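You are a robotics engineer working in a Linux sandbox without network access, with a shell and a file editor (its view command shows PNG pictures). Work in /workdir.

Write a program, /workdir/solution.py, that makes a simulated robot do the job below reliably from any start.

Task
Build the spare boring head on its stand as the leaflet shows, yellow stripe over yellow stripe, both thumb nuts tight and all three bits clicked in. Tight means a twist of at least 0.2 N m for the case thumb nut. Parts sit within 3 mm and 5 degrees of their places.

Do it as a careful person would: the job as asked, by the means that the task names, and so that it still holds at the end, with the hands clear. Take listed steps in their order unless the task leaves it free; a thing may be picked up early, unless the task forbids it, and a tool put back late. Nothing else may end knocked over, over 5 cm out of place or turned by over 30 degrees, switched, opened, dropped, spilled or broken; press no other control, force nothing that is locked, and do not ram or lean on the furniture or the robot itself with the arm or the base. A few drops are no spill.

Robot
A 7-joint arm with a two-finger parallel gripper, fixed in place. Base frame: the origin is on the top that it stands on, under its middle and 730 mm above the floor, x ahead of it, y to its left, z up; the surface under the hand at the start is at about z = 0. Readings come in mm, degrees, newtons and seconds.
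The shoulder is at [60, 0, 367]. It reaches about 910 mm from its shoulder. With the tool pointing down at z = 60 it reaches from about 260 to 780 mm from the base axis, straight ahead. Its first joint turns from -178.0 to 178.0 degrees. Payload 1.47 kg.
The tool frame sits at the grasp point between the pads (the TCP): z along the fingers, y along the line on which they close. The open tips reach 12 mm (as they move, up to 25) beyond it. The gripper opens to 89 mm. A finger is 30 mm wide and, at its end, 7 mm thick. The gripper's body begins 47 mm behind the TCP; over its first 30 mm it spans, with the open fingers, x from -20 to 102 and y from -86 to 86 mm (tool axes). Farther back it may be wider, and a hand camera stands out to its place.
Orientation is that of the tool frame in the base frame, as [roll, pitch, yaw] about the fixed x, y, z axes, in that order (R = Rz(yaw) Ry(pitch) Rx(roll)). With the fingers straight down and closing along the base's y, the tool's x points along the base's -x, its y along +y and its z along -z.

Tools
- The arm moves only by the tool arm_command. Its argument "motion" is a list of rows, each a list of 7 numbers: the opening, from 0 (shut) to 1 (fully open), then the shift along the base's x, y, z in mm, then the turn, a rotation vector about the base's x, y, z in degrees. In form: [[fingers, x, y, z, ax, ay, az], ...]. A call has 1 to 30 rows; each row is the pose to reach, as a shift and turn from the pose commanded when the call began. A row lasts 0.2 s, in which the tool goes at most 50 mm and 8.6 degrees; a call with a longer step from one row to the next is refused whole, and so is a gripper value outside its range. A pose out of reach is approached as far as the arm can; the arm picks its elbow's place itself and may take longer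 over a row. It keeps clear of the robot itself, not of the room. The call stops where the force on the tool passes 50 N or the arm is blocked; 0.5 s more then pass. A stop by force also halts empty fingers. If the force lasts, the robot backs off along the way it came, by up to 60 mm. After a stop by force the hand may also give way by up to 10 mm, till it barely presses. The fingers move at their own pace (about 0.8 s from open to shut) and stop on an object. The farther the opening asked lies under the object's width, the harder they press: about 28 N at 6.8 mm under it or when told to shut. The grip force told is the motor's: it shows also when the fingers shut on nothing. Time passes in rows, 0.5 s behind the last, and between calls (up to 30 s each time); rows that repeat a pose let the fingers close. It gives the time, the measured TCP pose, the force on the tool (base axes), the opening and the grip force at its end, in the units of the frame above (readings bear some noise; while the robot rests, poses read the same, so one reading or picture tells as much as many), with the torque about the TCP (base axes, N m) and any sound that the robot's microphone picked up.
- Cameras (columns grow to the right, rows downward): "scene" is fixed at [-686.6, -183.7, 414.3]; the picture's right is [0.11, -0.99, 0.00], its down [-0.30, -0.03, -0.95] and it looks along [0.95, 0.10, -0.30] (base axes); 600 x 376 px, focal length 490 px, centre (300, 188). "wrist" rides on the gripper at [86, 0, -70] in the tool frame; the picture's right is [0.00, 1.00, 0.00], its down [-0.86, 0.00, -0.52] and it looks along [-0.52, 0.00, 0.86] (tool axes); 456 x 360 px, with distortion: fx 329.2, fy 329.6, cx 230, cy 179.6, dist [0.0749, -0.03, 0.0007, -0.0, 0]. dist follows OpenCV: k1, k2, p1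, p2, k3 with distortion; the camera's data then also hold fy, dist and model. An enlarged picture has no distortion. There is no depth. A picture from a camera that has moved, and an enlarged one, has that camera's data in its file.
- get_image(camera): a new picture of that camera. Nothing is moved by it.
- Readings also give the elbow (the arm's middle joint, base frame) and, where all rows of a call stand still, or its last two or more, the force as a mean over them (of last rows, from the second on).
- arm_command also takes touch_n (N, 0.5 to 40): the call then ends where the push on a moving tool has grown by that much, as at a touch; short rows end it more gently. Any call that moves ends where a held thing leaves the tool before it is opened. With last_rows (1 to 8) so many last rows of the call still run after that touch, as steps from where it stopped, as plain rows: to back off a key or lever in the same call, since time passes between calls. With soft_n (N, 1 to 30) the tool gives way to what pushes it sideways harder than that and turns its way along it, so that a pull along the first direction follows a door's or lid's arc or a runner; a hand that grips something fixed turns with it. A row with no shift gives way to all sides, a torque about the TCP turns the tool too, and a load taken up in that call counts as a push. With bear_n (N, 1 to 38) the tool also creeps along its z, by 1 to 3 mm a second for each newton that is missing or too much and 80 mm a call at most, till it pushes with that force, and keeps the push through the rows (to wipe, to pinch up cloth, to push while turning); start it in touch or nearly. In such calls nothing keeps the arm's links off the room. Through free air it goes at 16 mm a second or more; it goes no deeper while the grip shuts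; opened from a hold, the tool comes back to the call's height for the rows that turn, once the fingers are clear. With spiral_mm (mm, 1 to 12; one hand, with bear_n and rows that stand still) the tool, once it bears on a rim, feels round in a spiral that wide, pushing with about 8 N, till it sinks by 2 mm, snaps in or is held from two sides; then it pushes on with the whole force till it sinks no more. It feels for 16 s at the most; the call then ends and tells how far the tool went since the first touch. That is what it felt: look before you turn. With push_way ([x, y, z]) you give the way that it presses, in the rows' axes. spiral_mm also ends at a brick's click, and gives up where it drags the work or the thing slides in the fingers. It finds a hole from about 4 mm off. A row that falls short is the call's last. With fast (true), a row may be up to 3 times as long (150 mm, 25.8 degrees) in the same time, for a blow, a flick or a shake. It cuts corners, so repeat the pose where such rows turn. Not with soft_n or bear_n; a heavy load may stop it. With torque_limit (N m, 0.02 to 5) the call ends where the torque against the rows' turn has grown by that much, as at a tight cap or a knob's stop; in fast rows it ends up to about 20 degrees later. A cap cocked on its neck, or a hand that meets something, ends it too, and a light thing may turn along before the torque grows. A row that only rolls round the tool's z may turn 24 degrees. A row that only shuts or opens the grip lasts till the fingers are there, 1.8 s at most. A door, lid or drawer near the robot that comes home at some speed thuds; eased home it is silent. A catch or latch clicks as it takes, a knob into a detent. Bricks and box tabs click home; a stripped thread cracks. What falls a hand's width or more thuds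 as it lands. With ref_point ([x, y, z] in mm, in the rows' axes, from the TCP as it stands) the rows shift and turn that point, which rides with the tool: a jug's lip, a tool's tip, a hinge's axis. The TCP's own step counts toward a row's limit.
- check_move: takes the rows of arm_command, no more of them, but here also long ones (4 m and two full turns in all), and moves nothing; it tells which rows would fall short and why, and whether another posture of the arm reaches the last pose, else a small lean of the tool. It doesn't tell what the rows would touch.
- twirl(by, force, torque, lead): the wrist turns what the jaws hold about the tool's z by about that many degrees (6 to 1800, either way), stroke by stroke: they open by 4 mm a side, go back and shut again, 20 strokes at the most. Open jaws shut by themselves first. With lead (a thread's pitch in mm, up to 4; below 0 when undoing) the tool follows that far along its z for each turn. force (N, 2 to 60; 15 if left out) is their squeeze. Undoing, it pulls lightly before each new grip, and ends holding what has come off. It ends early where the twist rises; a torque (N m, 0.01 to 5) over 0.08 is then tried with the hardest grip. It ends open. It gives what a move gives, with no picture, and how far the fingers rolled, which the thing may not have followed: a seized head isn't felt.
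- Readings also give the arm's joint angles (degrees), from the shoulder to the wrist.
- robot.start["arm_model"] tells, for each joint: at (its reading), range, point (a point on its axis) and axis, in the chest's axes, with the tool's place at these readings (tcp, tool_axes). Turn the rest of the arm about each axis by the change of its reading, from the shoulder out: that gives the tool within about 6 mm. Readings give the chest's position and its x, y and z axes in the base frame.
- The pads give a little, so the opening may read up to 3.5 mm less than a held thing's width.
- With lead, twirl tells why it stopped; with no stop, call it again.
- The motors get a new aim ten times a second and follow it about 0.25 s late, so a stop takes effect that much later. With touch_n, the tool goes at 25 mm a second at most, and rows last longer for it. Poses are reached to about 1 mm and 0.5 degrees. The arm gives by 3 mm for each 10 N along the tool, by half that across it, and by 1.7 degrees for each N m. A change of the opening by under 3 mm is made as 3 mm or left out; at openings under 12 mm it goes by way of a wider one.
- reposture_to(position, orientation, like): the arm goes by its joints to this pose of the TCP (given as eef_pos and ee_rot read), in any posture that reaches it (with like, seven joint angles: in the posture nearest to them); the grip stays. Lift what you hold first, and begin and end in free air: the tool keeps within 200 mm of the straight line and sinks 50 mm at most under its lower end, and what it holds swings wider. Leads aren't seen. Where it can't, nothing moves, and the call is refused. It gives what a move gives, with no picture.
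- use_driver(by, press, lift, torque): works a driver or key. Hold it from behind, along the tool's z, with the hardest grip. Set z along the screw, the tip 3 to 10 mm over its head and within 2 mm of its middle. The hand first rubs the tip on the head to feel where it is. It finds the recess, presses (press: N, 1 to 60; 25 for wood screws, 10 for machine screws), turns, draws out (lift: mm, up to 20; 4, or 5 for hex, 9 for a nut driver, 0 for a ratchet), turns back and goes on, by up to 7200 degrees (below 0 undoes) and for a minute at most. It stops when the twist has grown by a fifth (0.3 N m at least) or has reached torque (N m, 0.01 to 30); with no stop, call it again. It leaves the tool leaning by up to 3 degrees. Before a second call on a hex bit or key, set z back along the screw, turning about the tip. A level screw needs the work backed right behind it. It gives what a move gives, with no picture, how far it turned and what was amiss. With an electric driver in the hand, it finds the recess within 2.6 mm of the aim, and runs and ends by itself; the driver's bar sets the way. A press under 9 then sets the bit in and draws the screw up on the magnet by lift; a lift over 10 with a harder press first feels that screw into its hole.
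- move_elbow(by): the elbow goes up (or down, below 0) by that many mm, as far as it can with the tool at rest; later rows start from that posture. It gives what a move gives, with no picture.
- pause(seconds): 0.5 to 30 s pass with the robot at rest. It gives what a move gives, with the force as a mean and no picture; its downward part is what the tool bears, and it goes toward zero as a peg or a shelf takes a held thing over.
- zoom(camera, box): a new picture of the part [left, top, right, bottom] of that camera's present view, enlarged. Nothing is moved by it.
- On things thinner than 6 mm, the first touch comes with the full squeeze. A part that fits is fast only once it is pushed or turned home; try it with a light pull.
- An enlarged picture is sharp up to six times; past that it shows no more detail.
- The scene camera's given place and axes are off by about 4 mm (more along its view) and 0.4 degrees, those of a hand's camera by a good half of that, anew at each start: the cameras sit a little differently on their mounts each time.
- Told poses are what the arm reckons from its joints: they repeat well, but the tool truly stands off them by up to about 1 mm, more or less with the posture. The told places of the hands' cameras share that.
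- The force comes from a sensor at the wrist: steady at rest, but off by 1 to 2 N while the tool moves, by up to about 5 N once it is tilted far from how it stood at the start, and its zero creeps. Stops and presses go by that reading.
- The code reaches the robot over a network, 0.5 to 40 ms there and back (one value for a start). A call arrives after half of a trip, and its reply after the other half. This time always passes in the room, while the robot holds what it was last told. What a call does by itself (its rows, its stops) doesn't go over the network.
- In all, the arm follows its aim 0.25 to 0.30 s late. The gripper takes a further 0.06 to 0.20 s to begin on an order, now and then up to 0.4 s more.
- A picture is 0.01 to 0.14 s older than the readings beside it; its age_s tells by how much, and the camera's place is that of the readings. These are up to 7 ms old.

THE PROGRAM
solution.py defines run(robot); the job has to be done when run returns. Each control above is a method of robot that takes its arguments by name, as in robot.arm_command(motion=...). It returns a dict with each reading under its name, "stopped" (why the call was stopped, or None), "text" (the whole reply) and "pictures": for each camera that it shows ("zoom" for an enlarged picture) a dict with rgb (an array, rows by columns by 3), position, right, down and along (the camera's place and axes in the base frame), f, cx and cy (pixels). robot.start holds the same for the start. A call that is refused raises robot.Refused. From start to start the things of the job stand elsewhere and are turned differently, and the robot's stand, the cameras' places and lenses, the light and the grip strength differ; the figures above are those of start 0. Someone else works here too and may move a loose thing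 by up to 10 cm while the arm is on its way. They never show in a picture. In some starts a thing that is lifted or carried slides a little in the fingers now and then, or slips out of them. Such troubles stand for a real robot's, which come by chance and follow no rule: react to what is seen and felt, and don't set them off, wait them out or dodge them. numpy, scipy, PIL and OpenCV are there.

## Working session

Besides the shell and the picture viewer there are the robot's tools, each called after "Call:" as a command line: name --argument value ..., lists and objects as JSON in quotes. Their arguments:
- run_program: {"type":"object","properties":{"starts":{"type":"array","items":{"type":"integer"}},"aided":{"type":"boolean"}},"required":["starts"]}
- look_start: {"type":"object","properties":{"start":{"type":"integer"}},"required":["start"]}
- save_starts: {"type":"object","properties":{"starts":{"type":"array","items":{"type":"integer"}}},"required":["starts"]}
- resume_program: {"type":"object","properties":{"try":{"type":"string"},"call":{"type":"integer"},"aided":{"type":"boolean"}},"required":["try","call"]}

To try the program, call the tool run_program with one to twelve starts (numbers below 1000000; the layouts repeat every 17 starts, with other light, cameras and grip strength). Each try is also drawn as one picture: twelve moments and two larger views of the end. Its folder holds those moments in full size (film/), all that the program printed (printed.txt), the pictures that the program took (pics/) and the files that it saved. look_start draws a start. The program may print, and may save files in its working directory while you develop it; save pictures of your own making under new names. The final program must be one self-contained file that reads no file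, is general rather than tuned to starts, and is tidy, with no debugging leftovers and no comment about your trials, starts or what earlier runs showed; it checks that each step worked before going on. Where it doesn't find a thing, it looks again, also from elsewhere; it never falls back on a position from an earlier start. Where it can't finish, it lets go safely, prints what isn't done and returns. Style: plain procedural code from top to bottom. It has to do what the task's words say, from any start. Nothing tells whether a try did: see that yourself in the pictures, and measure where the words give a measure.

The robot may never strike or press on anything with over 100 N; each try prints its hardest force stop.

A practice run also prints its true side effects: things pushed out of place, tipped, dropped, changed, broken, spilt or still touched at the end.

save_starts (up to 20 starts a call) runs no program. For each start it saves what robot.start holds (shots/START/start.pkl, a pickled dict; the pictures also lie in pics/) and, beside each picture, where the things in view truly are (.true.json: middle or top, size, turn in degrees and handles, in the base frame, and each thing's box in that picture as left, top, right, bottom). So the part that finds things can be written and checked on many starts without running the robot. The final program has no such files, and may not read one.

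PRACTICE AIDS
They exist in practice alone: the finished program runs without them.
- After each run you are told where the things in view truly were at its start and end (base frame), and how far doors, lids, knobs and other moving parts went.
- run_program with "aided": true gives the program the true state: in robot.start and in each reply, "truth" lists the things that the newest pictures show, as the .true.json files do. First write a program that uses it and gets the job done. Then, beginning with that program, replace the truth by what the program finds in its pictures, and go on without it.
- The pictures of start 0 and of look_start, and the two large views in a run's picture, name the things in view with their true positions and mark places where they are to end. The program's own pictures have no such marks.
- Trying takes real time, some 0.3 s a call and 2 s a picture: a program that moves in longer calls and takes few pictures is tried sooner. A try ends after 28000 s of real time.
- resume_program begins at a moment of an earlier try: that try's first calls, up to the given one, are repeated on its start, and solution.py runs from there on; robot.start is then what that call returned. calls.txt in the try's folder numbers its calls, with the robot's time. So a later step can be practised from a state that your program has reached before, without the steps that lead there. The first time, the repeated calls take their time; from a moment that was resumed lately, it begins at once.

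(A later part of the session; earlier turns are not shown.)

```bash
cd /workdir && cat src/d_vision.py src/e_room.py
```

```text
# ---------------------------------------------------------------- pictures

LENS_PLACE = np.array([85.6, 0.0, -70.6])
LENS_AXES = np.array([[0.0, 1.0, 0.0], [-0.856, 0.0, -0.517], [-0.517, 0.0, 0.856]])


def fingertip(width):
    """How far the fingertips reach beyond the TCP at an opening."""
    return np.sqrt(55.0 ** 2 - (width / 2 - 9.0) ** 2) - 30.0


def camera_of(view):
    """Place and axes (right, down, along) of a view's camera, with the mount's error taken out."""
    error = W["mount error"]
    if view.get("error") is not error:
        view["error"], view["camera"] = error, (view["place"] + error[:3] @ view["axes"], turn(error[3:]) @ view["axes"])
    return view["camera"]


def project(view, points):
    place, axes = camera_of(view)
    local = (points - place) @ axes.T
    return local[..., :2] / np.maximum(local[..., 2:], 1.0) * view["f"] + view["centre"]


def on_level(view, pixels, height):
    """The points at a height that these pixels show."""
    place, axes = camera_of(view)
    rays = np.concatenate([(pixels - view["centre"]) / view["f"], np.ones_like(pixels[..., :1])], -1) @ axes
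    return place + rays * ((height - place[2]) / np.minimum(rays[..., 2], -0.02))[..., None]


def sample(image, pixels, smooth=True):
    if not pixels.size:
        return np.zeros(pixels.shape[:-1] + image.shape[2:], image.dtype)
    grid = np.asarray(pixels, np.float32).reshape(-1, pixels.shape[-2], 2)
    values = cv2.remap(image, grid, None, cv2.INTER_LINEAR if smooth else cv2.INTER_NEAREST)
    return values.reshape(pixels.shape[:-1] + image.shape[2:])


def shows(view, points):
    """Which points lie in a view's picture and not behind a finger."""
    return sample(view["open"], project(view, np.atleast_2d(points)), False) > 0


def make_view(rgb, picture, f, centre, width):
    axes = Rotation.from_matrix([picture["right"], picture["down"], picture["along"]]).as_matrix()
    view = dict(rgb=rgb, place=np.array(picture["position"], float), axes=axes, f=f, centre=np.array(centre) - 0.5)
    free = np.zeros(rgb.shape[:2], np.uint8)
    free[2:-2, 2:-2] = 1
    tip, half = fingertip(width), width / 2
    for side in (-1, 1):
        corners = [(x, side * y, z) for x in (-16, 16)
                   for y, z in ((half + 1.2, tip + 1), (half + 9, tip + 1), (half + 1.2, tip - 66), (half + 40, tip - 66))]
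        local = (np.array(corners) - LENS_PLACE - W["mount error"][:3] @ LENS_AXES) @ LENS_AXES.T
        pixels = local[:, :2] / local[:, 2:] * f + view["centre"]
        cv2.fillConvexPoly(free, cv2.convexHull(pixels.round().astype(np.int32)), 0)
    view["open"] = free
    return view


def join_tiles(pictures, width):
    """One sharp view out of enlarged pictures of the same moment."""
    f, centre, size = 658.0, np.array([448.0, 350.0]), (890, 704)
    grid = np.stack(np.meshgrid(np.arange(size[0]), np.arange(size[1])), -1) + 0.5 - centre
    total, weight = np.zeros((size[1], size[0], 3), np.float32), np.zeros((size[1], size[0]), np.float32)
    for tile in pictures:
        pixels = (grid * tile["f"] / f + [tile["cx"] - 0.5, tile["cy"] - 0.5]).astype(np.float32)
        margin = np.minimum(pixels, np.array(tile["rgb"].shape[1::-1]) - 1 - pixels).min(-1).clip(0, 30)
        total += margin[..., None] * cv2.remap(tile["rgb"], pixels, None, cv2.INTER_CUBIC)
        weight += margin
    view = make_view((total / np.maximum(weight, 1e-6)[..., None]).round().astype(np.uint8), pictures[0], f, centre, width)
    view["open"] &= cv2.erode((weight > 0).astype(np.uint8), np.ones((5, 5)))
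    return view


def wide_view():
    boxes = [[x, y, x + 238, y + 188] for x in (0, 218) for y in (0, 172)]
    tiles = [W["robot"].zoom(camera="wrist", box=part)["pictures"]["zoom"] for part in boxes]
    return join_tiles(tiles, W["now"]["grip_width"])


def close_view(point, radius):
    """An enlarged view of all that lies within radius of a point."""
    p, rot = measured_pose()
    local = LENS_AXES @ (rot.T @ (point - p) - LENS_PLACE)
    centre = local[:2] / max(local[2], 1.0) * 335.0 + [230.0, 180.0]
    half = np.clip(335.0 * radius / max(local[2], 1.0), 30.0, 170.0) * np.array([456.0 / 360.0, 1.0])
    centre = np.clip(centre, half, [456.0, 360.0] - half)
    tile = W["robot"].zoom(camera="wrist", box=np.r_[centre - half, centre + half].round().tolist())["pictures"]["zoom"]
    return make_view(tile["rgb"], tile, tile["f"], [tile["cx"], tile["cy"]], W["now"]["grip_width"])


def coarser(view, point):
    """The view with pixels about 0.6 mm wide at a point, unless they are wider already."""
    scale = pixel_size(view, point) / 0.6
    if scale > 0.6:
        return view
    if "coarse" not in view:
        rgb, free = (cv2.resize(view[key], None, fx=scale, fy=scale, interpolation=cv2.INTER_AREA) for key in ("rgb", "open"))
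        view["coarse"] = dict(rgb=rgb, open=free, place=view["place"], axes=view["axes"], f=view["f"] * scale,
                              centre=(view["centre"] + 0.5) * scale - 0.5)
    return view["coarse"]


def tints(rgb):
    """Brightness, redness and yellowness on a log scale, the last two against the bench's colour."""
    r, g, b = np.moveaxis(np.log(np.asarray(rgb, np.float32) + 6.0), -1, 0)
    return (r + g + b) / 3, r - g - W["bench tint"][0], g - b - W["bench tint"][1]


# ---------------------------------------------------------------- fitting models to edges

def softened(view):
    if "soft" not in view:
        view["soft"] = cv2.GaussianBlur(view["rgb"].astype(np.float32), (0, 0), 0.8)
    return view["soft"]


def find_edges(view, points, tangents, reach):
    """Looks across each model edge for the picture's edge: how far off it is (px), how strong, and the normals."""
    pixels = project(view, points)
    way = unit(project(view, points + 0.1 * tangents) - pixels)
    normals = way[:, ::-1] * [-1, 1]
    steps = np.arange(-np.ceil(2 * reach) - 3, np.ceil(2 * reach) + 4) * 0.5
    across = pixels[:, None] + steps[:, None] * normals[:, None]
    profile = sum(sample(softened(view), across + shift * way[:, None]) for shift in (-1.0, 0.0, 1.0)) / 3
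    slope = np.linalg.norm(profile[:, 2:] - profile[:, :-2], axis=-1) / (np.linalg.norm(profile[:, 1:-1], axis=-1) + 60)
    peaks = (slope[:, 1:-1] >= slope[:, :-2]) & (slope[:, 1:-1] > slope[:, 2:])
    merit = peaks * slope[:, 1:-1] / (slope[:, 1:-1] + 0.03) * np.exp(-0.7 * (steps[2:-2] / reach) ** 2)
    rows, best = np.arange(len(points)), merit.argmax(axis=1) + 1
    before, peak, after = (slope[rows, best + k] for k in (-1, 0, 1))
    offset = steps[best + 1] + 0.25 * (after - before) / np.maximum(2 * peak - before - after, 1e-9)
    strength = np.where(merit.max(axis=1) > 0, peak ** 2 / (peak ** 2 + 0.015 ** 2), 0.0)
    return np.clip(offset, -2 * reach, 2 * reach), strength, normals


def visible_edges(item, view, spacing, coarse=False):
    eye = camera_of(view)[0]
    points, tangents = edges_of(item, eye, spacing, coarse)
    keep = shows(view, points) & ~hidden_by(item.get("behind", []), points, eye)
    return points[keep], tangents[keep]


def pixel_size(view, point):
    return np.linalg.norm(point - view["place"]) / view["f"]


def fit(item, views, slack, reach, basis=np.eye(3), mount_slack=None):
    """Moves a thing onto its edges in the views. slack: how far it may be off, as three shifts and three
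    turns about the basis axes; reach: how far to look at first, in mm. With mount_slack the camera's
    mount is fitted too."""
    item = dict(item)
    slack = np.r_[slack, np.zeros(6) if mount_slack is None else mount_slack]
    gone = np.r_[np.zeros(6), W["mount error"]]
    free = slack > 0
    for share in (1.0, 1.0, 0.6, 0.35, 0.2, 0.1, 0.05):
        centre = middle(item)
        rows, misses, weights, scales = [], [], [], []
        for view in views:
            size = pixel_size(view, centre)
            points, tangents = visible_edges(item, view, max(0.7, 2 * size))
            if len(points) < 6:
                continue
            span = max(1.5, 0.3 / size, share * reach / size)
            offset, strength, normals = find_edges(view, points, tangents, span)
            place, axes = camera_of(view)
            local = (points - place) @ axes.T
            pull = np.c_[normals, -(normals * local[:, :2]).sum(1) / local[:, 2]] * view["f"] / local[:, 2:]
            world = pull @ axes
            rows.append(np.hstack([world @ basis, np.radians(np.cross(points - centre, world)) @ basis,
                                   -pull, np.radians(np.cross(local, pull))]))
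            misses.append(offset)
            weights.append(strength / (1.0 + (0.15 / size) ** 2))
            scales.append(np.full(len(points), span / 2.5))
        if not rows:
            break
        rows, misses, weights, scales = (np.concatenate(part) for part in (rows, misses, weights, scales))
        step = np.zeros(12)
        for _ in range(5):
            weight = 0.25 * weights / (1 + ((misses - rows @ step) / scales) ** 2) ** 1.5
            a, stiffness = rows[:, free], 1 / slack[free] ** 2
            step[free] = np.linalg.solve(a.T @ (a * weight[:, None]) + np.diag(stiffness),
                                         a.T @ (weight * misses) - stiffness * gone[free])
        spin = turn(basis @ step[3:6])
        item["pos"], item["rot"] = centre + basis @ step[:3] + spin @ (item["pos"] - centre), spin @ item["rot"]
        gone += step
        W["mount error"] = gone[6:].copy()
    item["match"] = match(item, views)
    return item


def match(item, views):
    """The share of a thing's edges that the views show where they should be."""
    found = total = 0.0
    for view in views:
        size = pixel_size(view, middle(item))
        points, tangents = visible_edges(item, view, max(0.7, 2 * size))
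        if len(points):
            span = max(1.3, 0.45 / size)
            offset, strength, _ = find_edges(view, points, tangents, span)
            found += np.sum(strength * np.exp(-(offset / span) ** 2))
            total += len(points)
    return found / max(total, 25.0)


def edge_maps(view):
    """How clearly each pixel shows an edge that runs in each of eight directions, in percent above the clutter."""
    if "edges" not in view:
        soft = softened(view)
        level = 8 * (np.linalg.norm(soft, axis=-1, keepdims=True) + 60)
        gx, gy = cv2.Sobel(soft, -1, 1, 0) / level, cv2.Sobel(soft, -1, 0, 1) / level
        xx, xy, yy = (gx * gx).sum(-1), (gx * gy).sum(-1), (gy * gy).sum(-1)
        maps = []
        for c, s, _ in (heading(22.5 * k).tolist() for k in range(8)):
            energy = np.maximum(3 * (xx * s * s - 2 * xy * c * s + yy * c * c) - 2 * (xx + yy), 0)
            clear = energy / (energy + 0.014 ** 2)
            maps.append((100 * (clear - 0.6 * cv2.blur(clear, (17, 17))) * view["open"]).astype(np.int8))
        view["edges"] = np.array(maps)
    return view["edges"]


@functools.lru_cache(maxsize=None)
def level_grid(radius, step):
    line = np.arange(-(radius // step), radius // step + 1) * step
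    return np.stack(np.meshgrid(line, line, [0.0]), -1).reshape(-1, 3)


@functools.lru_cache(maxsize=None)
def sketch(kind, slant):
    return edges_of(thing(kind, [0, 0, 0], np.eye(3)), turn([0.0, slant, 0.0]) @ [0.0, 0.0, 450.0], 1.5, True)


def search(item, views, radius):
    """Slides a thing over its top, up to radius each way, to where the views show most of its edges."""
    shifts = level_grid(radius, 1.5)
    centre, total, count = middle(item), np.zeros(len(shifts)), 0
    for view in (coarser(view, centre) for view in views):
        eye = camera_of(view)[0]
        if item["kind"] in SHAPES:
            local = unit((eye - item["pos"]) @ item["rot"])
            rot = item["rot"] @ about_z(bearing_of(local))
            points, tangents = sketch(item["kind"], 3 * round(np.degrees(np.arccos(local[2])) / 3))
            points, tangents = item["pos"] + points @ rot.T, tangents @ rot.T
        else:
            points, tangents = edges_of(item, eye, 1.5)
        pixels = project(view, points)
        keep = (sample(view["open"], pixels, False) > 0) & ~hidden_by(item.get("behind", []), points, eye)
        ways = np.round(bearing_of(project(view, points + tangents) - pixels) / 22.5).astype(int) % 8
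        maps, stride = edge_maps(view), [1, view["open"].shape[1]]
        moves = (project(view, centre + shifts) - project(view, centre)).round().astype(int) @ stride
        index = (ways * maps[0].size + pixels.round().astype(int) @ stride)[keep]
        total += maps.take(index[:, None] + moves, mode="clip").sum(axis=0)
        count += 0.8 * keep.sum() + 0.2 * len(keep)
    return dict(item, pos=item["pos"] + shifts[total.argmax()], match=total.max() / max(count, 1) / 100)


# ---------------------------------------------------------------- finding the large things

MAP_STEP = 4.0
MAP_LINE = np.arange(-900.0, 900.0, MAP_STEP)


def map_points(height):
    x, y = np.meshgrid(MAP_LINE + 200.0, MAP_LINE)
    return np.stack([x, y, np.full_like(x, height)], -1)


def level_map(views, height, things=()):
    """What the views show at a height, past these things, as seen from above: colours, and where there are any."""
    points, solids = map_points(height), ROBOT_BODY + [solid for item in things for solid in solids_of(item)[:3]]
    rgb, steepest = np.zeros(points.shape, np.float32), np.zeros(points.shape[:2])
    for view in views:
        place, axes = camera_of(view)
        rays = unit(points - place)
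        merit = shows(view, points) * (-rays[..., 2] + 0.3 * (rays @ axes[2]))
        better = merit > steepest
        better[better] = ~hidden_by(solids, points[better], place)
        rgb[better] = sample(cv2.blur(view["rgb"], (4, 4)), project(view, points))[better]
        steepest[better] = merit[better]
    return rgb, steepest > 0


def best_places(evidence, allowed, patches, turns, count):
    """Scores, positions and turns at which a pattern of (x, y, length, width, weight) patches fits a map best."""
    found, pivot = [], (len(MAP_LINE) / 2.0,) * 2
    for yaw in turns:
        warp = cv2.getRotationMatrix2D(pivot, float(yaw), 1.0)
        turned = cv2.warpAffine(evidence.astype(np.float32), warp, evidence.shape, borderMode=cv2.BORDER_REPLICATE)
        score = 100.0 * cv2.warpAffine(allowed.astype(np.float32), warp, evidence.shape, flags=cv2.INTER_NEAREST)
        for x, y, length, width, weight in patches:
            mean = cv2.blur(turned, (2 * int(length / MAP_STEP / 2) + 1, 2 * int(width / MAP_STEP / 2) + 1))
            score = score + weight * np.roll(mean, (-round(y / MAP_STEP), -round(x / MAP_STEP)), (0, 1))
        for _ in range(count):
            row, column = np.unravel_index(score.argmax(), score.shape)
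            cell = cv2.invertAffineTransform(warp) @ [column, row, 1.0]
            found.append((score[row, column], np.r_[cell * MAP_STEP + MAP_LINE[0] + [200.0, 0.0], 0.0], yaw))
            score[max(row - 3, 0):row + 4, max(column - 3, 0):column + 4] = -np.inf
    places = []
    for score, pos, yaw in sorted(found, key=lambda place: -place[0]):
        if len(places) < count and all(np.linalg.norm(pos - p) > 10 or abs(wrap(yaw - y)) > 8 for _, p, y in places):
            places.append((score, pos, yaw))
    return places


def slab_patches(length, width):
    """Inside counts for, a band all round against."""
    inner, outer = length * width, (length + 40) * (width + 40)
    return [(0, 0, length, width, 1 + inner / (outer - inner)), (0, 0, length + 40, width + 40, -outer / (outer - inner))]


FLAT = (8, 8, 0, 0, 0, 4)
MOUNT_SLACK = (2.0, 2.0, 3.0, 0.35, 0.35, 0.35)


def settle(slab, views, calibrate=False):
    """Slides and turns a large thing onto its edges, from a rough guess. To calibrate, each view finds it on its own,
    and the camera's mount is set so that they agree."""
    views = [view for view in views if shows(view, middle(slab))[0]]
    groups = [[view] for view in views] if calibrate and views else [views]
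    found = max(([search(dict(slab, rot=about_z(angle) @ slab["rot"]), group, 16.0) for group in groups]
                 for angle in np.arange(-7.5, 8, 1.5)), key=lambda items: sum(item["match"] for item in items))
    if len(found) == 1:
        return fit(found[0], views, FLAT, 3.0)
    pixels = [project(view, middle(item)) for view, item in zip(views, found)]

    def misses(guess):
        W["mount error"] = guess[2:]
        centre = middle(slab) + np.r_[guess[:2], 0.0]
        return np.r_[np.ravel([project(view, centre) - pixel for view, pixel in zip(views, pixels)]), guess[2:] / MOUNT_SLACK]

    guess = optimize.least_squares(misses, np.zeros(8), loss="soft_l1").x
    W["mount error"] = guess[2:]
    slab = dict(found[0], pos=slab["pos"] + np.r_[guess[:2], 0.0])
    for reach in (3.0, 2.0):
        slab = fit(slab, views, FLAT, reach, mount_slack=MOUNT_SLACK)
    return slab


def find_stand(views):
    """Finds the stand by its blue plate and tells by its holes which way round it is. This also calibrates the camera."""
    rgb, seen = level_map(views, 10.0)
    near = seen & (np.linalg.norm(map_points(0.0) - [300.0, 0.0, 0.0], axis=-1) < 330)
    W["bench tint"] = np.zeros(2)
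    W["bench tint"] = np.array([np.median(tint[near]) for tint in tints(rgb)[1:]])
    _, red, yellow = tints(rgb)
    blue = np.where(seen, np.clip((-red - yellow - 0.08) / 0.1, 0, 1), 0.2)
    ways = []
    for _, pos, yaw in best_places(blue, seen, slab_patches(200, 120), range(0, 180, 3), 3):
        for half in (0, 180):
            W["mount error"] = np.zeros(6)
            ways.append((settle(thing("stand", pos, about_z(yaw + half)), views, True), W["mount error"]))
    stand, W["mount error"] = max(ways, key=lambda way: way[0]["match"])
    return stand if stand["match"] > 0.5 else None


def find_leaflet(views):
    """Finds the leaflet behind the stand by the white margin along its foot. Its frame: the middle of the foot,
    y to the front."""
    rgb, seen = level_map(views, 0.0)
    local = (map_points(0.0) - W["stand"]["pos"]) @ W["stand"]["rot"]
    behind = seen & (local[..., 1] < -80) & (local[..., 1] > -340) & (np.abs(local[..., 0]) < 260)
    bright = tints(rgb)[0]
    bright = np.clip(bright, *np.percentile(bright[behind], [25, 90]))
    patches = [(0, -8, 410, 10, 1.0), (0, 8, 410, 10, -1.0), (0, -60, 410, 100, 0.3), (0, 40, 410, 60, -0.3),
               (-232, -8, 36, 10, -0.2), (232, -8, 36, 10, -0.2), (-192, -8, 36, 10, 0.2), (192, -8, 36, 10, 0.2)]
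    places = best_places(bright, behind, patches, bearing_of(W["stand"]["rot"][:, 0]) + np.arange(-30, 31), 4)
    leaflet = max((settle(thing("leaflet", pos, about_z(yaw)), views) for _, pos, yaw in places), key=lambda item: item["match"])
    return leaflet if leaflet["match"] > 0.5 else None


def find_walls(views):
    """Finds the bench's edges, square to the stand, and takes a wall to stand at each unless floor or table shows."""
    rgb, seen = level_map(views, 0.0, W["things"])
    colours = np.stack(tints(rgb), -1) * [0.15, 1.0, 1.0]
    colours[ndimage.binary_dilation(~seen, iterations=2)] = np.nan
    origin, out = W["stand"]["pos"], np.arange(-900.0, 900.0, 2.0)
    W["walls"], W["bench"] = [], []
    for axis in (0, 1):
        normal, lengthwise = W["stand"]["rot"][:, axis], W["stand"]["rot"][:, 1 - axis]
        grid = origin + out[:, None, None] * normal + np.linspace(-0.45, 0.45, 90)[:, None] * BENCH[1 - axis] * lengthwise
        cells = (grid[..., :2] - [200.0, 0.0] - MAP_LINE[0]) / MAP_STEP
        strips = np.ma.masked_invalid(sample(colours, cells, False))
        strips[np.any((cells < 0) | (cells > len(MAP_LINE) - 1), axis=-1)] = np.ma.masked
        changes = np.roll(strips, -4, axis=0) - np.roll(strips, 4, axis=0)
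        sizes = np.linalg.norm(np.ma.median(changes, axis=1).filled(0.0), axis=1)
        sizes = ndimage.uniform_filter1d(np.tanh(sizes / 0.08) * np.clip(changes[..., 0].count(axis=1) / 20, 0, 1), 7)
        span = int(BENCH[axis] / 2)
        low = np.argmax((sizes + np.roll(sizes, -span)) * (out < -200) * (out + BENCH[axis] > 200))
        for side, row in ((-1, low), (1, low + span)):
            edge = side * (out[row] + normal @ origin)
            W["bench"].append((side * normal, edge))
            beyond = strips[np.clip(row + side * np.arange(8, 70), 0, len(out) - 1)]
            no_wall = np.ma.mean((beyond[..., 1] > 0.025) | (beyond[..., 2] < 0.0)) if beyond.count() > 600 else 0.0
            if no_wall < 0.3 and edge - side * normal @ COLUMN > 200:
                W["walls"].append(box(side * normal * (edge + 2996.0), W["stand"]["rot"], [3000.0] * 3))


def on_bench(points, margin=0.0):
    return np.all([points @ normal < edge - margin for normal, edge in W["bench"]], axis=0)


def find_slab(kind, views):
    """Finds a wooden holder by its colour, or the case by its yellow stripe."""
    length, width, top, _ = SLABS[kind]
    rgb, seen = level_map(views, top, [item for item in W["things"] if item["kind"] not in [kind, *SHAPES]])
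    _, red, yellow = tints(rgb)
    seen &= on_bench(map_points(0.0), 5.0)
    if kind == "case":
        colour = seen * (yellow > 0.6) * (red < 0.3) * 1.0
        patches = [(0, 20, 52, 6, 1.0), (0, 4, 150, 20, -1.0), (-56, 20, 40, 6, -0.5), (56, 20, 40, 6, -0.5)]
    else:
        colour = np.where(seen, (red > 0.1) & (yellow > 0.12) & (yellow < 0.65), 0.2)
        patches = slab_patches(length + 4, width + 4)
    places = best_places(colour, seen, patches, range(0, 360 if kind == "case" else 180, 3), 6)
    slab = max((settle(thing(kind, pos, about_z(yaw)), views) for _, pos, yaw in places), key=lambda item: item["match"])
    return slab if slab["match"] > 0.45 else None
```

```bash
cd /workdir && cat dev/w.py dev/build.py dev/lg.sh dev/lc.sh; ls dev runs | head -150
```

```text
import pickle, time, copy
RESUME = None
np.set_printoptions(suppress=True, precision=1, linewidth=200)
D = dict(calls=0, truth=[], t0=time.time(), stand=None, n=0, fits=[])
LOG = open('log.txt', 'a')
NAMES = {'bronze bush': 'bush', 'needle bearing': 'bearing', 'dowel pin': 'pin', 'gear case': 'case', 'case thumb nut': 'nut', 'dowel drill': 'drill', 'hinge cup bit': 'cup bit'}
def log(*a): print(f"[{D['calls']} {W['now']['time_s']:.0f}s]", *a, file=LOG, flush=True)
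class Proxy:
    def __init__(s, r): s.r = r; s.start = r.start; s.Refused = r.Refused
    def __getattr__(s, n):
        def f(**k):
            D['calls'] += 1
            try: r = getattr(s.r, n)(**k)
            except s.Refused as e: log('   REFUSED', n, str(e)[:150]); raise
            if n == 'zoom' and r.get('truth'):
                D['truth'] = r['truth']
                for t in r['truth']:
                    if 'stand' in t['name']: D['stand'] = t
            if n != 'zoom':
                ex = [l[:170] for l in r['text'].split('\n') if not l.startswith(('chest', 'elbow', 'joint', 'time_s', 'eef', 'ee_rot', 'ft_force', 'moment', 'grip_', 'stops so', 'mean f', 'truth'))]
                ex = ['touch' if 'as much as was asked' in l else l for l in ex]
                log('     .', n[:3], {a: b for a, b in k.items() if a in ('touch_n', 'bear_n', 'torque_limit', 'spiral_mm')} or '', r['eef_pos'], 'F', (np.array(r['ft_force']) - W['free force']), 'Mz', r['moment'][2], 'w', r['grip_width'],
                    *(['q', np.round(r['joint angles']).astype(int), 'dq', round(np.abs(np.array(k['like']) - r['joint angles']).max())] if n[:3] == 'rep' else []), *ex)
            return r
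        return f
def true_near(item):
    T = [t for t in D['truth'] if NAMES.get(t['name'], t['name']) == item['kind']]
    c = middle(item) - (20 * item['rot'][:, 2] if item['kind'] == 'case' else 0)
    if not T: return ''
    t = min(T, key=lambda t: np.linalg.norm(t['centre'] - c))
    return f"true-est {np.array(t['centre']) - c} tilt {t.get('tilt')} vs {angle_between(item['rot'][:, 2], UP):.1f}" + (f" yaw {wrap(t['yaw'] + 180 - bearing_of(item['rot'][:, 0])):.2f}" if item['kind'] == 'case' else '')
def snap(name, items, view):
    im = view['rgb'].copy()
    for it, col in zip(items, ((0, 255, 0), (255, 0, 255))):
        for u in project(view, visible_edges(it, view, max(0.7, 3 * pixel_size(view, middle(it))))[0]):
            im[int(np.clip(round(u[1]), 0, im.shape[0] - 1)), int(np.clip(round(u[0]), 0, im.shape[1] - 1))] = col
    cv2.imwrite(f"v{D['calls']:04d}_{name}.jpg", im[..., ::-1])
def wrapf(name, after=None, before=None):
    f = globals()[name]
    def g(*a, **k):
        if before: before(*a, **k)
        r = f(*a, **k)
        if after: after(r, *a, **k)
        return r
    globals()[name] = g
def save(tag):
    def clean(v): return {k: x for k, x in v.items()}
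    pickle.dump(({k: v for k, v in W.items() if k not in ('robot', 'now')}, {k: v for k, v in D.items() if k not in ('view', 'fits', 'nom')}), open(f"state_{D['calls']}.pkl", 'wb')); log('STATE', tag, f"real {time.time() - D['t0']:.0f}")
def b_fill(seat): save(f"{D['n']} {seat['kind']}")
def a_fill(r, seat): D['n'] += bool(r); log('FILLED' if r else 'FAILED', seat['kind'])
wrapf('fill', a_fill, b_fill)
wrapf('next_plan', lambda p, s: log(' plan', p and (p['item']['kind'], middle(p['item']), round(angle_between(p['item']['rot'][:, 2], UP)), p['grip'], 'seat' in p['goal'], round(p['cost'], 1))))
wrapf('look_again', lambda r, it: log('  look', r and (round(r['match'], 2), middle(r) - middle(it), true_near(r))))
wrapf('close_view', lambda v, *a: D.update(view=v))
wrapf('fit', lambda r, *a, **k: D['fits'].append(r))
def b_hold(): D['nom'] = in_hand(); D['fits'] = []
def a_hold(r):
    part, seen = D['nom'], max(D['fits'], key=lambda f: f['match']); log('  hold', r, round(seen['match'], 2), len(D['fits']), 'fit-nom', seen['pos'] - part['pos'], round(angle_between(seen['rot'][:, 2], part['rot'][:, 2]), 1), 'NOM', true_near(part), 'NOW', true_near(in_hand())); snap('hold', [seen, part], D['view'])
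    pickle.dump((part, {k: v for k, v in D['view'].items() if k != 'soft'}, W['mount error'], measured_pose(), D['truth']), open(f"hold_{D['calls']}.pkl", 'wb'))
wrapf('check_hold', a_hold, b_hold)
def a_height(r, seat):
    seen = max(D['fits'], key=lambda f: f['match']); log('  height', r and round(r, 1), round(seen['match'], 2), 'SEAT', true_near(seat)); snap('height', [seen], D['view'])
wrapf('height_in_seat', a_height, lambda seat: D.update(fits=[]))
for n in ('take', 'carry', 'work_down', 'press', 'click_in', 'screw_down', 'look_for', 'put_aside', 'inspect', 'calibrate'):
    wrapf(n, lambda r, *a, n=n, **k: log('  ' + n, r))
wrapf('wobble', lambda r, *a: log('    wobbled to', round(in_hand()['pos'][2], 1) if W['held'] else W['now']['eef_pos']))
wrapf('travel', lambda r, *a: r or log('  travel FAILED', a[0]))
wrapf('learn_bench', lambda r: log('BENCH', W['mount error'], 'stand', W['stand']['pos'], round(bearing_of(W['stand']['rot'][:, 0]), 2), round(W['stand']['match'], 2), D['stand'] and (D['stand']['centre'], D['stand']['yaw']), len(loose_parts()), [(t['kind'][:3], round(t['match'], 2)) for t in loose_parts() if t['match'] < .6]))
STOP = 99
_run = run
def run(robot):
    if RESUME is None and STOP == 99:
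        W['now'] = robot.start; W['free force'] = np.zeros(3); _run(Proxy(robot)); log('END'); return
    begin(Proxy(robot))
    if RESUME:
        w, d = pickle.load(open(RESUME, 'rb')); W.update(w); D.update(d, t0=time.time())
    else:
        learn_room(); calibrate(); learn_bench()
    seats = all_seats()[D['n']:STOP]
    while seats and fill(seats[0]): seats.pop(0)
    save('end'); print('left', len(seats))
import sys,glob
src=''.join(open(f).read() for f in sorted(glob.glob('/workdir/src/*.py')))
for extra in sys.argv[1:]:
    if extra.endswith('.py'): src+='\n'+open(extra).read()
    elif extra.endswith('.pkl'): src=src.replace('RESUME = None','RESUME = %r'%('/workdir/'+extra))
    else: src=src.replace('STOP = 99','STOP = '+extra)
open('/workdir/solution.py','w').write(src)
#!/bin/bash
grep -v '      \.' /workdir/runs/${1/_/_start}/log.txt | grep -v -E "take True|carry True|work_down True|look \(|STATE" | sed 's/np.float64//g; s/array//g; s/  */ /g; s/true-est//g' | cut -c1-${2:-150}
#!/bin/bash
awk -F'[][ ]' "\$2>=$2 && \$2<=$3" /workdir/runs/${1/_/_start}/log.txt | sed 's/      \. arm//; s/np.float64//g; s/array//g; s/  */ /g; s/; the commanded pose is now the measured one//' | cut -c1-${4:-170}
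dev:
base0.py
build.py
cal11.npy
data.py
ed.py
lc.sh
lg.sh
lib.py
m1.py
m2.py
m3.py
meas.py
t1.py
t10.py
t11.py
t12.py
t2.py
t3.py
t4.py
t5.py
t6.py
t7.py
t8.py
t9.py
w.py
x0.py
x1.py
x2.py
x3.py
x4.py
x5.py
x6.py

runs:
002_start1
003_start0
004_start7
006_start11
007_start11
008_start2
009_start11
010_start2
010_start34
011_start11
012_start11
013_start11
014_start11
015_start11
016_start11
017_start11
018_start11
019_start11
020_start11
021_start11
022_start11
023_start11
024_start11
025_start3
026_start102
026_start105
026_start113
027_start103
027_start104
027_start106
027_start107
027_start108
027_start109
027_start110
028_start111
028_start112
028_start114
028_start115
028_start116
028_start117
028_start118
029_start103
030_start109
031_start27
032_start27
033_start27
034_start27
035_start27
036_start27
037_start27
038_start1
039_start1
040_start3
040_start4
041_start0
041_start12
041_start5
041_start9
```

```bash
cd /workdir && dev/lg.sh 041_0 200; echo; dev/lg.sh 041_12 200; echo; dev/lg.sh 041_5 200 | tail -30; ls runs/041_start0 | head -40
```

```text
[87 54s] REFUSED reposture_to it found no way there; nothing moved
[89 56s] REFUSED reposture_to it found no way there; nothing moved
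[91 57s] REFUSED reposture_to it found no way there; nothing moved
[91 57s] travel FAILED [ 252. -111.7 165. ]
[91 57s] calibrate True
[178 150s] inspect True
[184 155s] inspect True
[190 162s] inspect True
[198 176s] inspect True
[205 188s] inspect True
[212 200s] inspect True
[218 223s] inspect True
[223 242s] inspect True
[223 242s] BENCH [ 0.4 -1.8 3.8 -0. 0.1 0.1] stand [ 253.3 -111.7 0. ] 44.89 0.78 None 16 [('sid', (0.58)), ('dri', (0.57)), ('pin', (0.57)), ('cup', (0.59)), ('pin', (0.59))]
[223 242s] plan ('pin', ([215.2, 78. , 14. ]), 0, ([-10. , 14. , 13. , -4.8]), True, (13.1))
[235 266s] hold True 0.72 1 fit-nom [ 0.1 0. -1. ] 0.0 NOM  [ 0. 0.2 -0.9] tilt 0 vs 0.0 NOW  [ 0. 0.2 -0.9] tilt 0 vs 0.0
[241 281s] wobbled to 43.0
[246 286s] height -0.4 0.76 SEAT  [-0.2 -0.1 0. ] tilt 0 vs 0.0
[246 286s] FILLED pin
[246 286s] plan ('nut', ([ 282.6, -203.6, 9. ]), 0, ([ 0. , 15. , 0. , 4.5]), False, (4.6))
[259 310s] hold True 0.74 5 fit-nom [ 0. -0.8 -3.7] 3.0 NOM  [ 0. -0.9 -3.1] tilt 2 vs 0.1 NOW  [-0. -0.5 0.6] tilt 2 vs 3.1
[265 319s] plan ('pin', ([ 292.5, -219.7, 3.4]), 90, ([-90. , 14. , 0. , 2.8]), False, (12.8))
[278 342s] hold True 0.71 1 fit-nom [ 0. 0. -0.6] 0.1 NOM  [-0. 0.1 -0. ] tilt 89 vs 89.8 NOW  [-0. 0.1 -0. ] tilt 89 vs 89.8
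[284 351s] plan ('pin', ([465., 0., 4.]), 90, ([-30. , 14. , -8. , -5.5]), True, (18.1))
[285 352s] travel FAILED [382.2 0. 61.1]
[285 352s] take False
[285 352s] plan ('pin', ([465., 0., 4.]), 90, ([-30. , 14. , -8. , -5.5]), True, (18.1))
[288 358s] REFUSED reposture_to it found no way there; nothing moved
[289 358s] REFUSED reposture_to it found no way there; nothing moved
[291 360s] REFUSED reposture_to it found no way there; nothing moved
[291 360s] travel FAILED [382.2 0. 61.1]
[291 360s] take False
[291 360s] plan ('pin', ([465., 0., 4.]), 90, ([50., 14., 5., -4.]), False, (19.7))
[304 384s] REFUSED reposture_to it found no way there; nothing moved
[306 387s] REFUSED reposture_to it found no way there; nothing moved
[307 387s] REFUSED reposture_to it found no way there; nothing moved
[307 387s] travel FAILED [612.7 48.4 58.4]
[307 387s] travel FAILED [612.7 48.4 58.4]
[307 387s] travel FAILED [612.7 48.4 58.4]
[307 387s] carry False
[309 388s] REFUSED reposture_to it found no way there; nothing moved
[311 392s] travel FAILED [465. 0. 110.]
[318 410s] put_aside [ -14.3 -451.2 12. ]
[324 419s] inspect True
[426 500s] inspect True
[427 505s] inspect False
[427 505s] look_for True
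[427 505s] plan None
[427 505s] FAILED pin
[428 518s] END

[85 42s] calibrate True
[86 44s] travel FAILED [-268.4 88. 325. ]
[166 137s] inspect True
[171 143s] inspect True
[176 150s] inspect True
[182 157s] inspect True
[187 164s] inspect True
[192 170s] inspect True
[193 184s] travel FAILED [-186.1 205.1 117.7]
[193 184s] travel FAILED [-179.6 220.7 117.7]
[195 187s] travel FAILED [-260.4 188.3 187. ]
[195 187s] travel FAILED [-255.7 152.9 187. ]
[195 187s] inspect True
[201 207s] inspect True
[206 224s] inspect True
[206 224s] BENCH [-0.8 0.3 0.3 -0.1 0.1 0. ] stand [258. 398.4 0. ] 89.71 0.76 None 15 [('dri', (0.58)), ('sid', (0.57)), ('bea', (0.58)), ('bea', (0.57)), ('dri', (0.56)), ('dri', (0.58)), ('sid', (0
[206 224s] plan ('nut', ([210.4, 537.1, 9. ]), 0, ([ 0., 12., 0., 6.]), False, (3.0))
[219 258s] hold True 0.84 1 fit-nom [ 0.1 0. -1.4] 0.5 NOM  [1.6 0.1 0.1] tilt 0 vs 0.1 NOW  [1.5 0.1 1.5] tilt 0 vs 0.6
[225 266s] plan ('bush', ([281.5, 532.2, 8.8]), 0, ([ 0. , 15.5, 0. , 4.5]), False, (3.0))
[238 289s] hold True 0.8 1 fit-nom [ 0.2 0. -0.6] 1.1 NOM  [ 1.4 -0.3 0. ] tilt 0 vs 0.2 NOW  [ 1.4 -0.3 0. ] tilt 0 vs 0.2
[244 298s] plan None
[244 298s] FAILED pin
[245 324s] END

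[82 49s] travel FAILED [ 147.2 -218.3 165. ]
[82 49s] calibrate True
[169 134s] inspect True
[174 140s] inspect True
[174 140s] BENCH [-0.1 -1.9 3.2 -0.3 -0.2 -0.1] stand [ 146.8 -218.5 0. ] 45.05 0.76 None 15 [('sid', (0.59)), ('sid', (0.58)), ('cup', (0.59))]
[174 140s] plan ('pin', ([210.1, 3.4, 13.9]), 0, ([-15. , 14. , 14. , 0.5]), True, (15.0))
[187 192s] hold True 0.62 5 fit-nom [-0.4 -1.3 0.5] 3.8 NOM  [ 0.1 -0.5 -0.2] tilt 0 vs 0.1 NOW  [ 0.1 -0.5 -0.2] tilt 0 vs 0.1
[205 226s] wobbled to 43.5
[216 239s] height 0.7 0.83 SEAT  [ 0.4 0.6 -0. ] tilt 1 vs 0.0
[216 239s] FILLED pin
[216 239s] plan ('pin', ([419.4, -99.8, 14. ]), 0, ([ 0., 23., 4., 6.]), True, (5.7))
[228 257s] hold True 0.72 1 fit-nom [-0.1 -0.1 -1. ] 0.1 NOM  [-0.2 -0.7 0.4] tilt 1 vs 0.2 NOW  [-0.2 -0.7 0.4] tilt 1 vs 0.2
[254 288s] height 0.4 0.88 SEAT  [ 0. 1.4 -0. ] tilt 1 vs 0.0
[254 288s] FILLED pin
[254 288s] plan ('bush', ([184.1, 58. , 8.9]), 0, ([-20. , 13.3, 0. , 7.2]), False, (8.8))
[267 310s] hold True 0.8 1 fit-nom [ 0.1 -0.1 -0.5] 0.3 NOM  [ 2. -0.3 0. ] tilt 0 vs 0.1 NOW  [ 2. -0.3 0. ] tilt 0 vs 0.1
[273 319s] plan ('bush', ([340.2, 163.2, 8.9]), 0, ([ 0. , 15.5, 0. , 4.5]), True, (5.6))
[286 339s] hold True 0.83 1 fit-nom [-0.2 0. -0.2] 0.1 NOM  [ 0.7 -0.2 0.5] tilt 0 vs 0.1 NOW  [ 0.7 -0.2 0.5] tilt 0 vs 0.1
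[292 347s] height 0.1 0.84 SEAT  [ 0.1 0.6 -0. ] tilt 0 vs 0.0
[292 347s] FILLED bush
[292 347s] plan ('bush', ([ 586.4, -141.1, 9. ]), 0, ([ 0. , 15.5, -4. , 4.5]), True, (6.9))
[305 369s] hold True 0.74 1 fit-nom [-0. -0. 0.6] 1.0 NOM  [-0.2 -0.6 0.5] tilt 0 vs 0.1 NOW  [-0.2 -0.6 0.5] tilt 0 vs 0.1
[312 383s] wobbled to 47.3
[318 389s] height 2.2 0.77 SEAT  [0.4 0.4 2. ] tilt 0 vs 0.0
[330 406s] press None
[331 406s] height 0.2 0.67 SEAT  [ 0.4 0.4 -0. ] tilt 0 vs 0.0
[331 406s] FILLED bush
[494 533s] look_for False
[494 533s] FAILED bush
[494 533s] END
calls.txt
film
film.png
hold_235.pkl
hold_259.pkl
hold_278.pkl
log.txt
pics
printed.txt
solution.py
state_223.pkl
state_246.pkl
v0235_hold.jpg
v0246_height.jpg
v0259_hold.jpg
v0278_hold.jpg
```

```bash
cd /workdir && cat dev/data.py dev/lib.py dev/t10.py; ls shots | head -40
```

```text
exec(open('/workdir/dev/lib.py').read())
NAMES={'bronze bush':'bush','side spindle':'side spindle','drive spindle':'drive spindle','needle bearing':'bearing','dowel pin':'pin','gear case':'case','case thumb nut':'nut','dowel drill':'drill','hinge cup bit':'cup bit'}
class Rb: pass
def unpack(d):
    return dict({k:d[k] for k in ('place','axes','f','centre')},rgb=cv2.imdecode(d['png'],1),open=cv2.imdecode(d['open'],0))
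def load(n):
    D=pickle.load(open(glob.glob(f'/workdir/runs/02[678]_start{102+n}/survey.pkl')[0],'rb'))
    r=Rb(); r.start=D['start']; begin(r)
    T=list(D['truth'])+list(D['start'].get('truth',[]))
    for f in glob.glob(f'/workdir/shots/{n}/pics/*.true.json'): T+=json.load(open(f))['things']
    truth=[]
    for t in T:
        if not any(t['name']==u['name'] and np.linalg.norm(np.subtract(t['centre'],u['centre']))<4 for u in truth): truth.append(t)
    for t in truth: t['kind']=NAMES.get(t['name'],t['name'])
    views=[unpack(v) for v in D['views']]
    return views[:D['n']],views[D['n']:],truth
import os
def room(n):
    hub,sv,truth=load(n); f=f'/tmp/room{n}.pkl'
    if not os.path.exists(f):
        for k in range(0,len(hub),9):
            views=hub[k:k+9]; st=W['stand']=find_stand(views); L=st and find_leaflet(views)
            if L: break
        W['things']=[st,L]; find_walls(views); e0=W['mount error']; m0=st['match']
        refine_room(views+sv)
        print(n,len(hub),len(sv),W['mount error'],round(m0,2),len(W['walls']),[(t['kind'][:3],t['pos'][:2].round().tolist(),yaw_of(t),round(float(t['match']),2)) for t in W['things']])
        pickle.dump({k:W[k] for k in ('stand','things','walls','bench','bench tint','mount error')},open(f,'wb'))
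    W.update(pickle.load(open(f,'rb')))
    return sv,truth
def true_item(t):
    k=t['kind']; L=SHAPES[k]['length']; best=[]
    if 'tilt' not in t: t['tilt']=0
    for yaw in (range(0,360,10) if 3<t['tilt']<177 else [0]):
        rot=about_z(yaw)@turn([0,t['tilt'],0]); best.append(thing(k,np.array(t['centre'])-rot[:,2]*L/2,rot))
    return best
import pickle,sys,time,glob,json
exec(''.join(open(f).read() for f in sorted(glob.glob('/workdir/src/*.py'))))
np.set_printoptions(suppress=True,precision=2,linewidth=170)
def draw(view,items,sc=1.0,col=(0,255,0)):
    im=cv2.resize(view['rgb'],None,fx=sc,fy=sc,interpolation=cv2.INTER_CUBIC).copy()
    for it in items:
        P,_=visible_edges(it,view,max(0.7,3*pixel_size(view,middle(it))/sc))
        for u in (project(view,P)+.5)*sc-.5: im[int(np.clip(round(u[1]),0,im.shape[0]-1)),int(np.clip(round(u[0]),0,im.shape[1]-1))]=col
    return im
def show(ims,cols,out='/workdir/pics/m.png'):
    h=max(i.shape[0] for i in ims); w=max(i.shape[1] for i in ims); M=np.zeros((h*((len(ims)+cols-1)//cols),w*cols,3),np.uint8)
    for k,i in enumerate(ims): M[k//cols*h:k//cols*h+i.shape[0],k%cols*w:k%cols*w+i.shape[1]]=i
    cv2.imwrite(out,M[...,::-1])
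def loadpic(f,width=88.8):
    d=json.load(open(f[:-4]+'.json')); return make_view(cv2.imread(f)[...,::-1].copy(),d,d['f'],[d['cx'],d['cy']],width)
def yaw_of(it): return round(float(bearing_of(it['rot'][:,0])),1)
W['mount error']=np.zeros(6)
exec(open('/workdir/dev/data.py').read())
for n in map(int,sys.argv[1:]):
    sv,truth=room(n); W['things']=pickle.load(open(f'/tmp/things{n}.pkl','rb')); W['stand']=W['things'][0]
    for it in W['things']:
        if it['kind']=='bearing' and it['rot'][2,2]<0: it.update(resting('bearing',0,0,middle(it)*[1,1,0]+[0,0,it['pos'][2]-12]))
    out=[]; t0=time.time()
    for seat in all_seats():
        if seat['kind']=='nut': allow_for_turning(seat); out.append(f"span{seat['span']:.0f}") if seat['span']<168 else 0
        for k in range(4):
            t1=time.time(); pl=loose(seat['kind']) and next_plan(seat)
            if not pl: out.append('NONE '+seat['kind']); W['things'].append(seat); break
            it,g=pl['item'],pl['goal']; forget(it)
            if pl['grip'][0]!=0 and it['kind']!='cup bit' or 'seat' not in g or pl['cost']>16:
                out.append(f"{it['kind'][:5]}@{angle_between(it['rot'][:,2],UP):.0f}->{'S' if 'seat' in g else 'B'}{angle_between(g['rot'][:,2],UP):.0f}z{g['pos'][2]:.0f} {pl['grip'][[0,2,3]].tolist()} c{pl['cost']:.0f} o{pl['opening']-HOLDS[it['kind']][0]:.0f}")
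            if 'seat' in g: W['things'].append(seat); break
            ax=g['rot'][:,2]; W['things'].append(resting(g['kind'],angle_between(ax,UP),bearing_of(ax),middle(g)*[1,1,0]) if g['kind'] in SHAPES else thing(g['kind'],g['pos'],g['rot']))
    print(n,round(time.time()-t0),' | '.join(out),flush=True)
0
1
10
1005
11
12
13
14
15
16
17
2
22
26
3
34
4
5
6
7
8
9
```

```bash
cd /workdir && dev/lc.sh 041_0 278 320 230; grep -n "reposture" runs/041_start0/calls.txt | sed -n '1,3p'; sed -n '285,312p' runs/041_start0/calls.txt | cut -c1-330
```

```text
[278 342s] hold True 0.71 1 fit-nom [ 0. 0. -0.6] 0.1 NOM true-est [-0. 0.1 -0. ] tilt 89 vs 89.8 NOW true-est [-0. 0.1 -0. ] tilt 89 vs 89.8
[279 342s] [465.2, 0.0, 48.0] F [ 0.1 -0.3 -0.3] Mz -0.01 w 7.6
[280 344s] {'touch_n': 5.0} [465.5, -0.2, 29.3] F [0.3 0.3 0.3] Mz -0.01 w 7.6
[280 345s] carry True
[281 345s] {'touch_n': 2.0} [465.6, 0.1, 25.3] F [ 0.2 -0.1 0.7] Mz 0.0 w 7.6 touch
[282 347s] [465.6, 0.1, 25.3] F [ 0.2 -0.2 0.6] Mz 0.0 w 7.6
[283 348s] [465.6, 0.1, 25.3] F [ 0. -0.2 0.7] Mz 0.0 w 15.6
[284 349s] [465.2, 0.1, 70.8] F [ 0.2 0. -0.1] Mz -0.01 w 15.6
[284 351s] plan ('pin', ([465., 0., 4.]), 90, ([-30. , 14. , -8. , -5.5]), True, (18.1))
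[285 351s] [465.3, 0.0, 70.5] F [ 0.1 0.1 -0.1] Mz -0.02 w 18.8
[285 352s] travel FAILED [382.2 0. 61.1]
[285 352s] take False
[285 352s] plan ('pin', ([465., 0., 4.]), 90, ([-30. , 14. , -8. , -5.5]), True, (18.1))
[286 352s] [465.3, 0.0, 70.5] F [ 0.2 0.1 -0.2] Mz -0.02 w 18.8
[287 354s] . rep [95.2, -328.0, 450.3] F [-0.1 -0.1 0.6] Mz -0.02 w 18.8 q [ -79 -29 -3 124 -2 85 -116] dq 4
[288 358s] REFUSED reposture_to it found no way there; nothing moved
[289 358s] REFUSED reposture_to it found no way there; nothing moved
[290 358s] . rep [163.2, -323.6, 492.6] F [0.6 1.4 0.8] Mz 0.07 w 18.8 q [ -77 -35 30 134 -41 81 -115] dq 4
[291 360s] REFUSED reposture_to it found no way there; nothing moved
[291 360s] travel FAILED [382.2 0. 61.1]
[291 360s] take False
[291 360s] plan ('pin', ([465., 0., 4.]), 90, ([50., 14., 5., -4.]), False, (19.7))
[292 360s] [163.3, -323.6, 492.8] F [0.6 1.5 0.9] Mz 0.08 w 18.8
[293 362s] . rep [135.6, -321.7, 449.4] F [ 0. -0.1 0.1] Mz -0.01 w 18.8 q [ -78 -28 0 123 0 85 -115] dq 1
[294 364s] . rep [126.2, 323.4, 449.9] F [0.5 0. 0.6] Mz 0.0 w 18.8 q [ 77 -29 1 124 0 85 -86] dq 1
[295 369s] . rep [405.6, 0.5, 245.4] F [-1. -0.5 -0.5] Mz 0.09 w 18.8 q [ 34 -44 -56 171 -100 19 -111] dq 3
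[296 371s] . rep [406.0, 0.1, 83.0] F [-0.9 -0.3 -0.4] Mz 0.09 w 18.8 q [ 80 -58 -115 163 -157 44 -82] dq 3
[297 373s] look ((0.76), ([0.6, 0.1, 0.5]), 'true-est [ 0.4 -0.1 -0.5] tilt 90 vs 90.0')
[298 373s] [406.7, -0.2, 83.0] F [-0.7 -0.4 -0.2] Mz 0.09 w 18.8
[299 374s] {'touch_n': 6.0} [449.1, -0.2, 31.6] F [-0.2 -0.1 -0.1] Mz 0.1 w 18.8
[300 378s] {'touch_n': 3.0} [451.2, 0.2, 29.7] F [-0.5 0. -0.2] Mz 0.09 w 18.8
[301 380s] [451.2, 0.2, 29.7] F [-0.4 0.1 -0.1] Mz 0.09 w 8.0
[302 381s] [450.9, 0.2, 51.6] F [-0.4 0. -0.2] Mz 0.09 w 8.0
[303 382s] [451.0, 0.5, 79.5] F [ 0.1 0.4 -0.5] Mz 0.05 w 8.0
[303 384s] take True
[304 384s] REFUSED reposture_to it found no way there; nothing moved
[305 384s] . rep [554.1, 6.9, 277.4] F [-0.4 0. -0.4] Mz 0.09 w 8.0 q [ 46 -4 -57 144 -74 -5 -44] dq 2
[306 387s] REFUSED reposture_to it found no way there; nothing moved
[307 387s] REFUSED reposture_to it found no way there; nothing moved
[307 387s] travel FAILED [612.7 48.4 58.4]
[307 387s] travel FAILED [612.7 48.4 58.4]
[307 387s] travel FAILED [612.7 48.4 58.4]
[307 387s] carry False
[308 387s] [554.1, 7.2, 317.6] F [-0.2 -0.2 -0.4] Mz 0.12 w 8.0
[309 388s] REFUSED reposture_to it found no way there; nothing moved
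[310 388s] . rep [536.0, 52.5, 217.9] F [-0.3 -0.2 0.2] Mz 0.07 w 8.0 q [ 24 6 -27 154 -31 -23 -83] dq 1
[311 390s] . rep [465.3, -0.4, 109.9] F [0. 0.1 0. ] Mz 0.08 w 0.0 q [ 2 29 -2 164 -2 -54 -105] dq 2 stopped: the held thing left the tool
[311 392s] travel FAILED [465. 0. 110.]
[312 392s] . rep [465.2, -0.8, 191.2] F [-0.2 0. -0.4] Mz 0.09 w 0.0 q [ 2 2 -3 170 -2 -33 -106] dq 0
[313 393s] . rep [-16.9, -433.2, 191.4] F [0.6 1.3 0.5] Mz 0.05 w 0.0 q [-100 6 0 163 -1 -30 -106] dq 1
[314 396s] . rep [-16.0, -433.2, 110.0] F [1.1 1.3 0.6] Mz 0.0 w 0.0 q [ -98 29 -2 158 -1 -48 -105] dq 2
[315 397s] {'touch_n': 2.5} [-16.0, -433.2, 55.4] F [0.8 1. 0.5] Mz 0.03 w 0.0
[316 403s] {'touch_n': 2.5} [-16.1, -433.1, 24.2] F [1.1 1.2 0.7] Mz 0.01 w 0.0 touch
[317 408s] [-16.2, -433.3, 24.6] F [0.7 0. 1.8] Mz 0.01 w 20.4
[318 409s] [-10.8, -403.9, 58.1] F [0.7 1.2 0.8] Mz 0.05 w 20.0
[318 410s] put_aside [ -14.3 -451.2 12. ]
[319 410s] [-10.8, -404.4, 57.9] F [0.5 1.1 0.6] Mz 0.06 w 88.8
[320 412s] . rep [-11.3, -404.8, 169.7] F [1. 1.2 0.5] Mz 0.01 w 88.8 q [ -94 10 -6 168 -2 -39 -105] dq 2
1:1 1.4 s reposture_to
6:6 3.4 s reposture_to
11:11 5.2 s reposture_to
285 359.9 s reposture_to
286 362.2 s arm_command
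287 364.0 s reposture_to
288 368.6 s reposture_to
289 371.3 s reposture_to
290 373.3 s reposture_to
291 373.3 s zoom
292 374.3 s arm_command
293 377.9 s arm_command
294 379.5 s arm_command
295 380.9 s arm_command
296 382.3 s arm_command
297 383.5 s arm_command
298 386.6 s reposture_to
299 388.3 s arm_command
300 389.9 s reposture_to
301 391.6 s reposture_to
302 393.0 s reposture_to
303 395.8 s reposture_to
304 397.1 s reposture_to
305 403.4 s arm_command
306 407.6 s arm_command
307 409.0 s arm_command
308 410.4 s arm_command
309 412.4 s arm_command
310 413.9 s reposture_to
311 416.0 s reposture_to
312 416.1 s zoom
```

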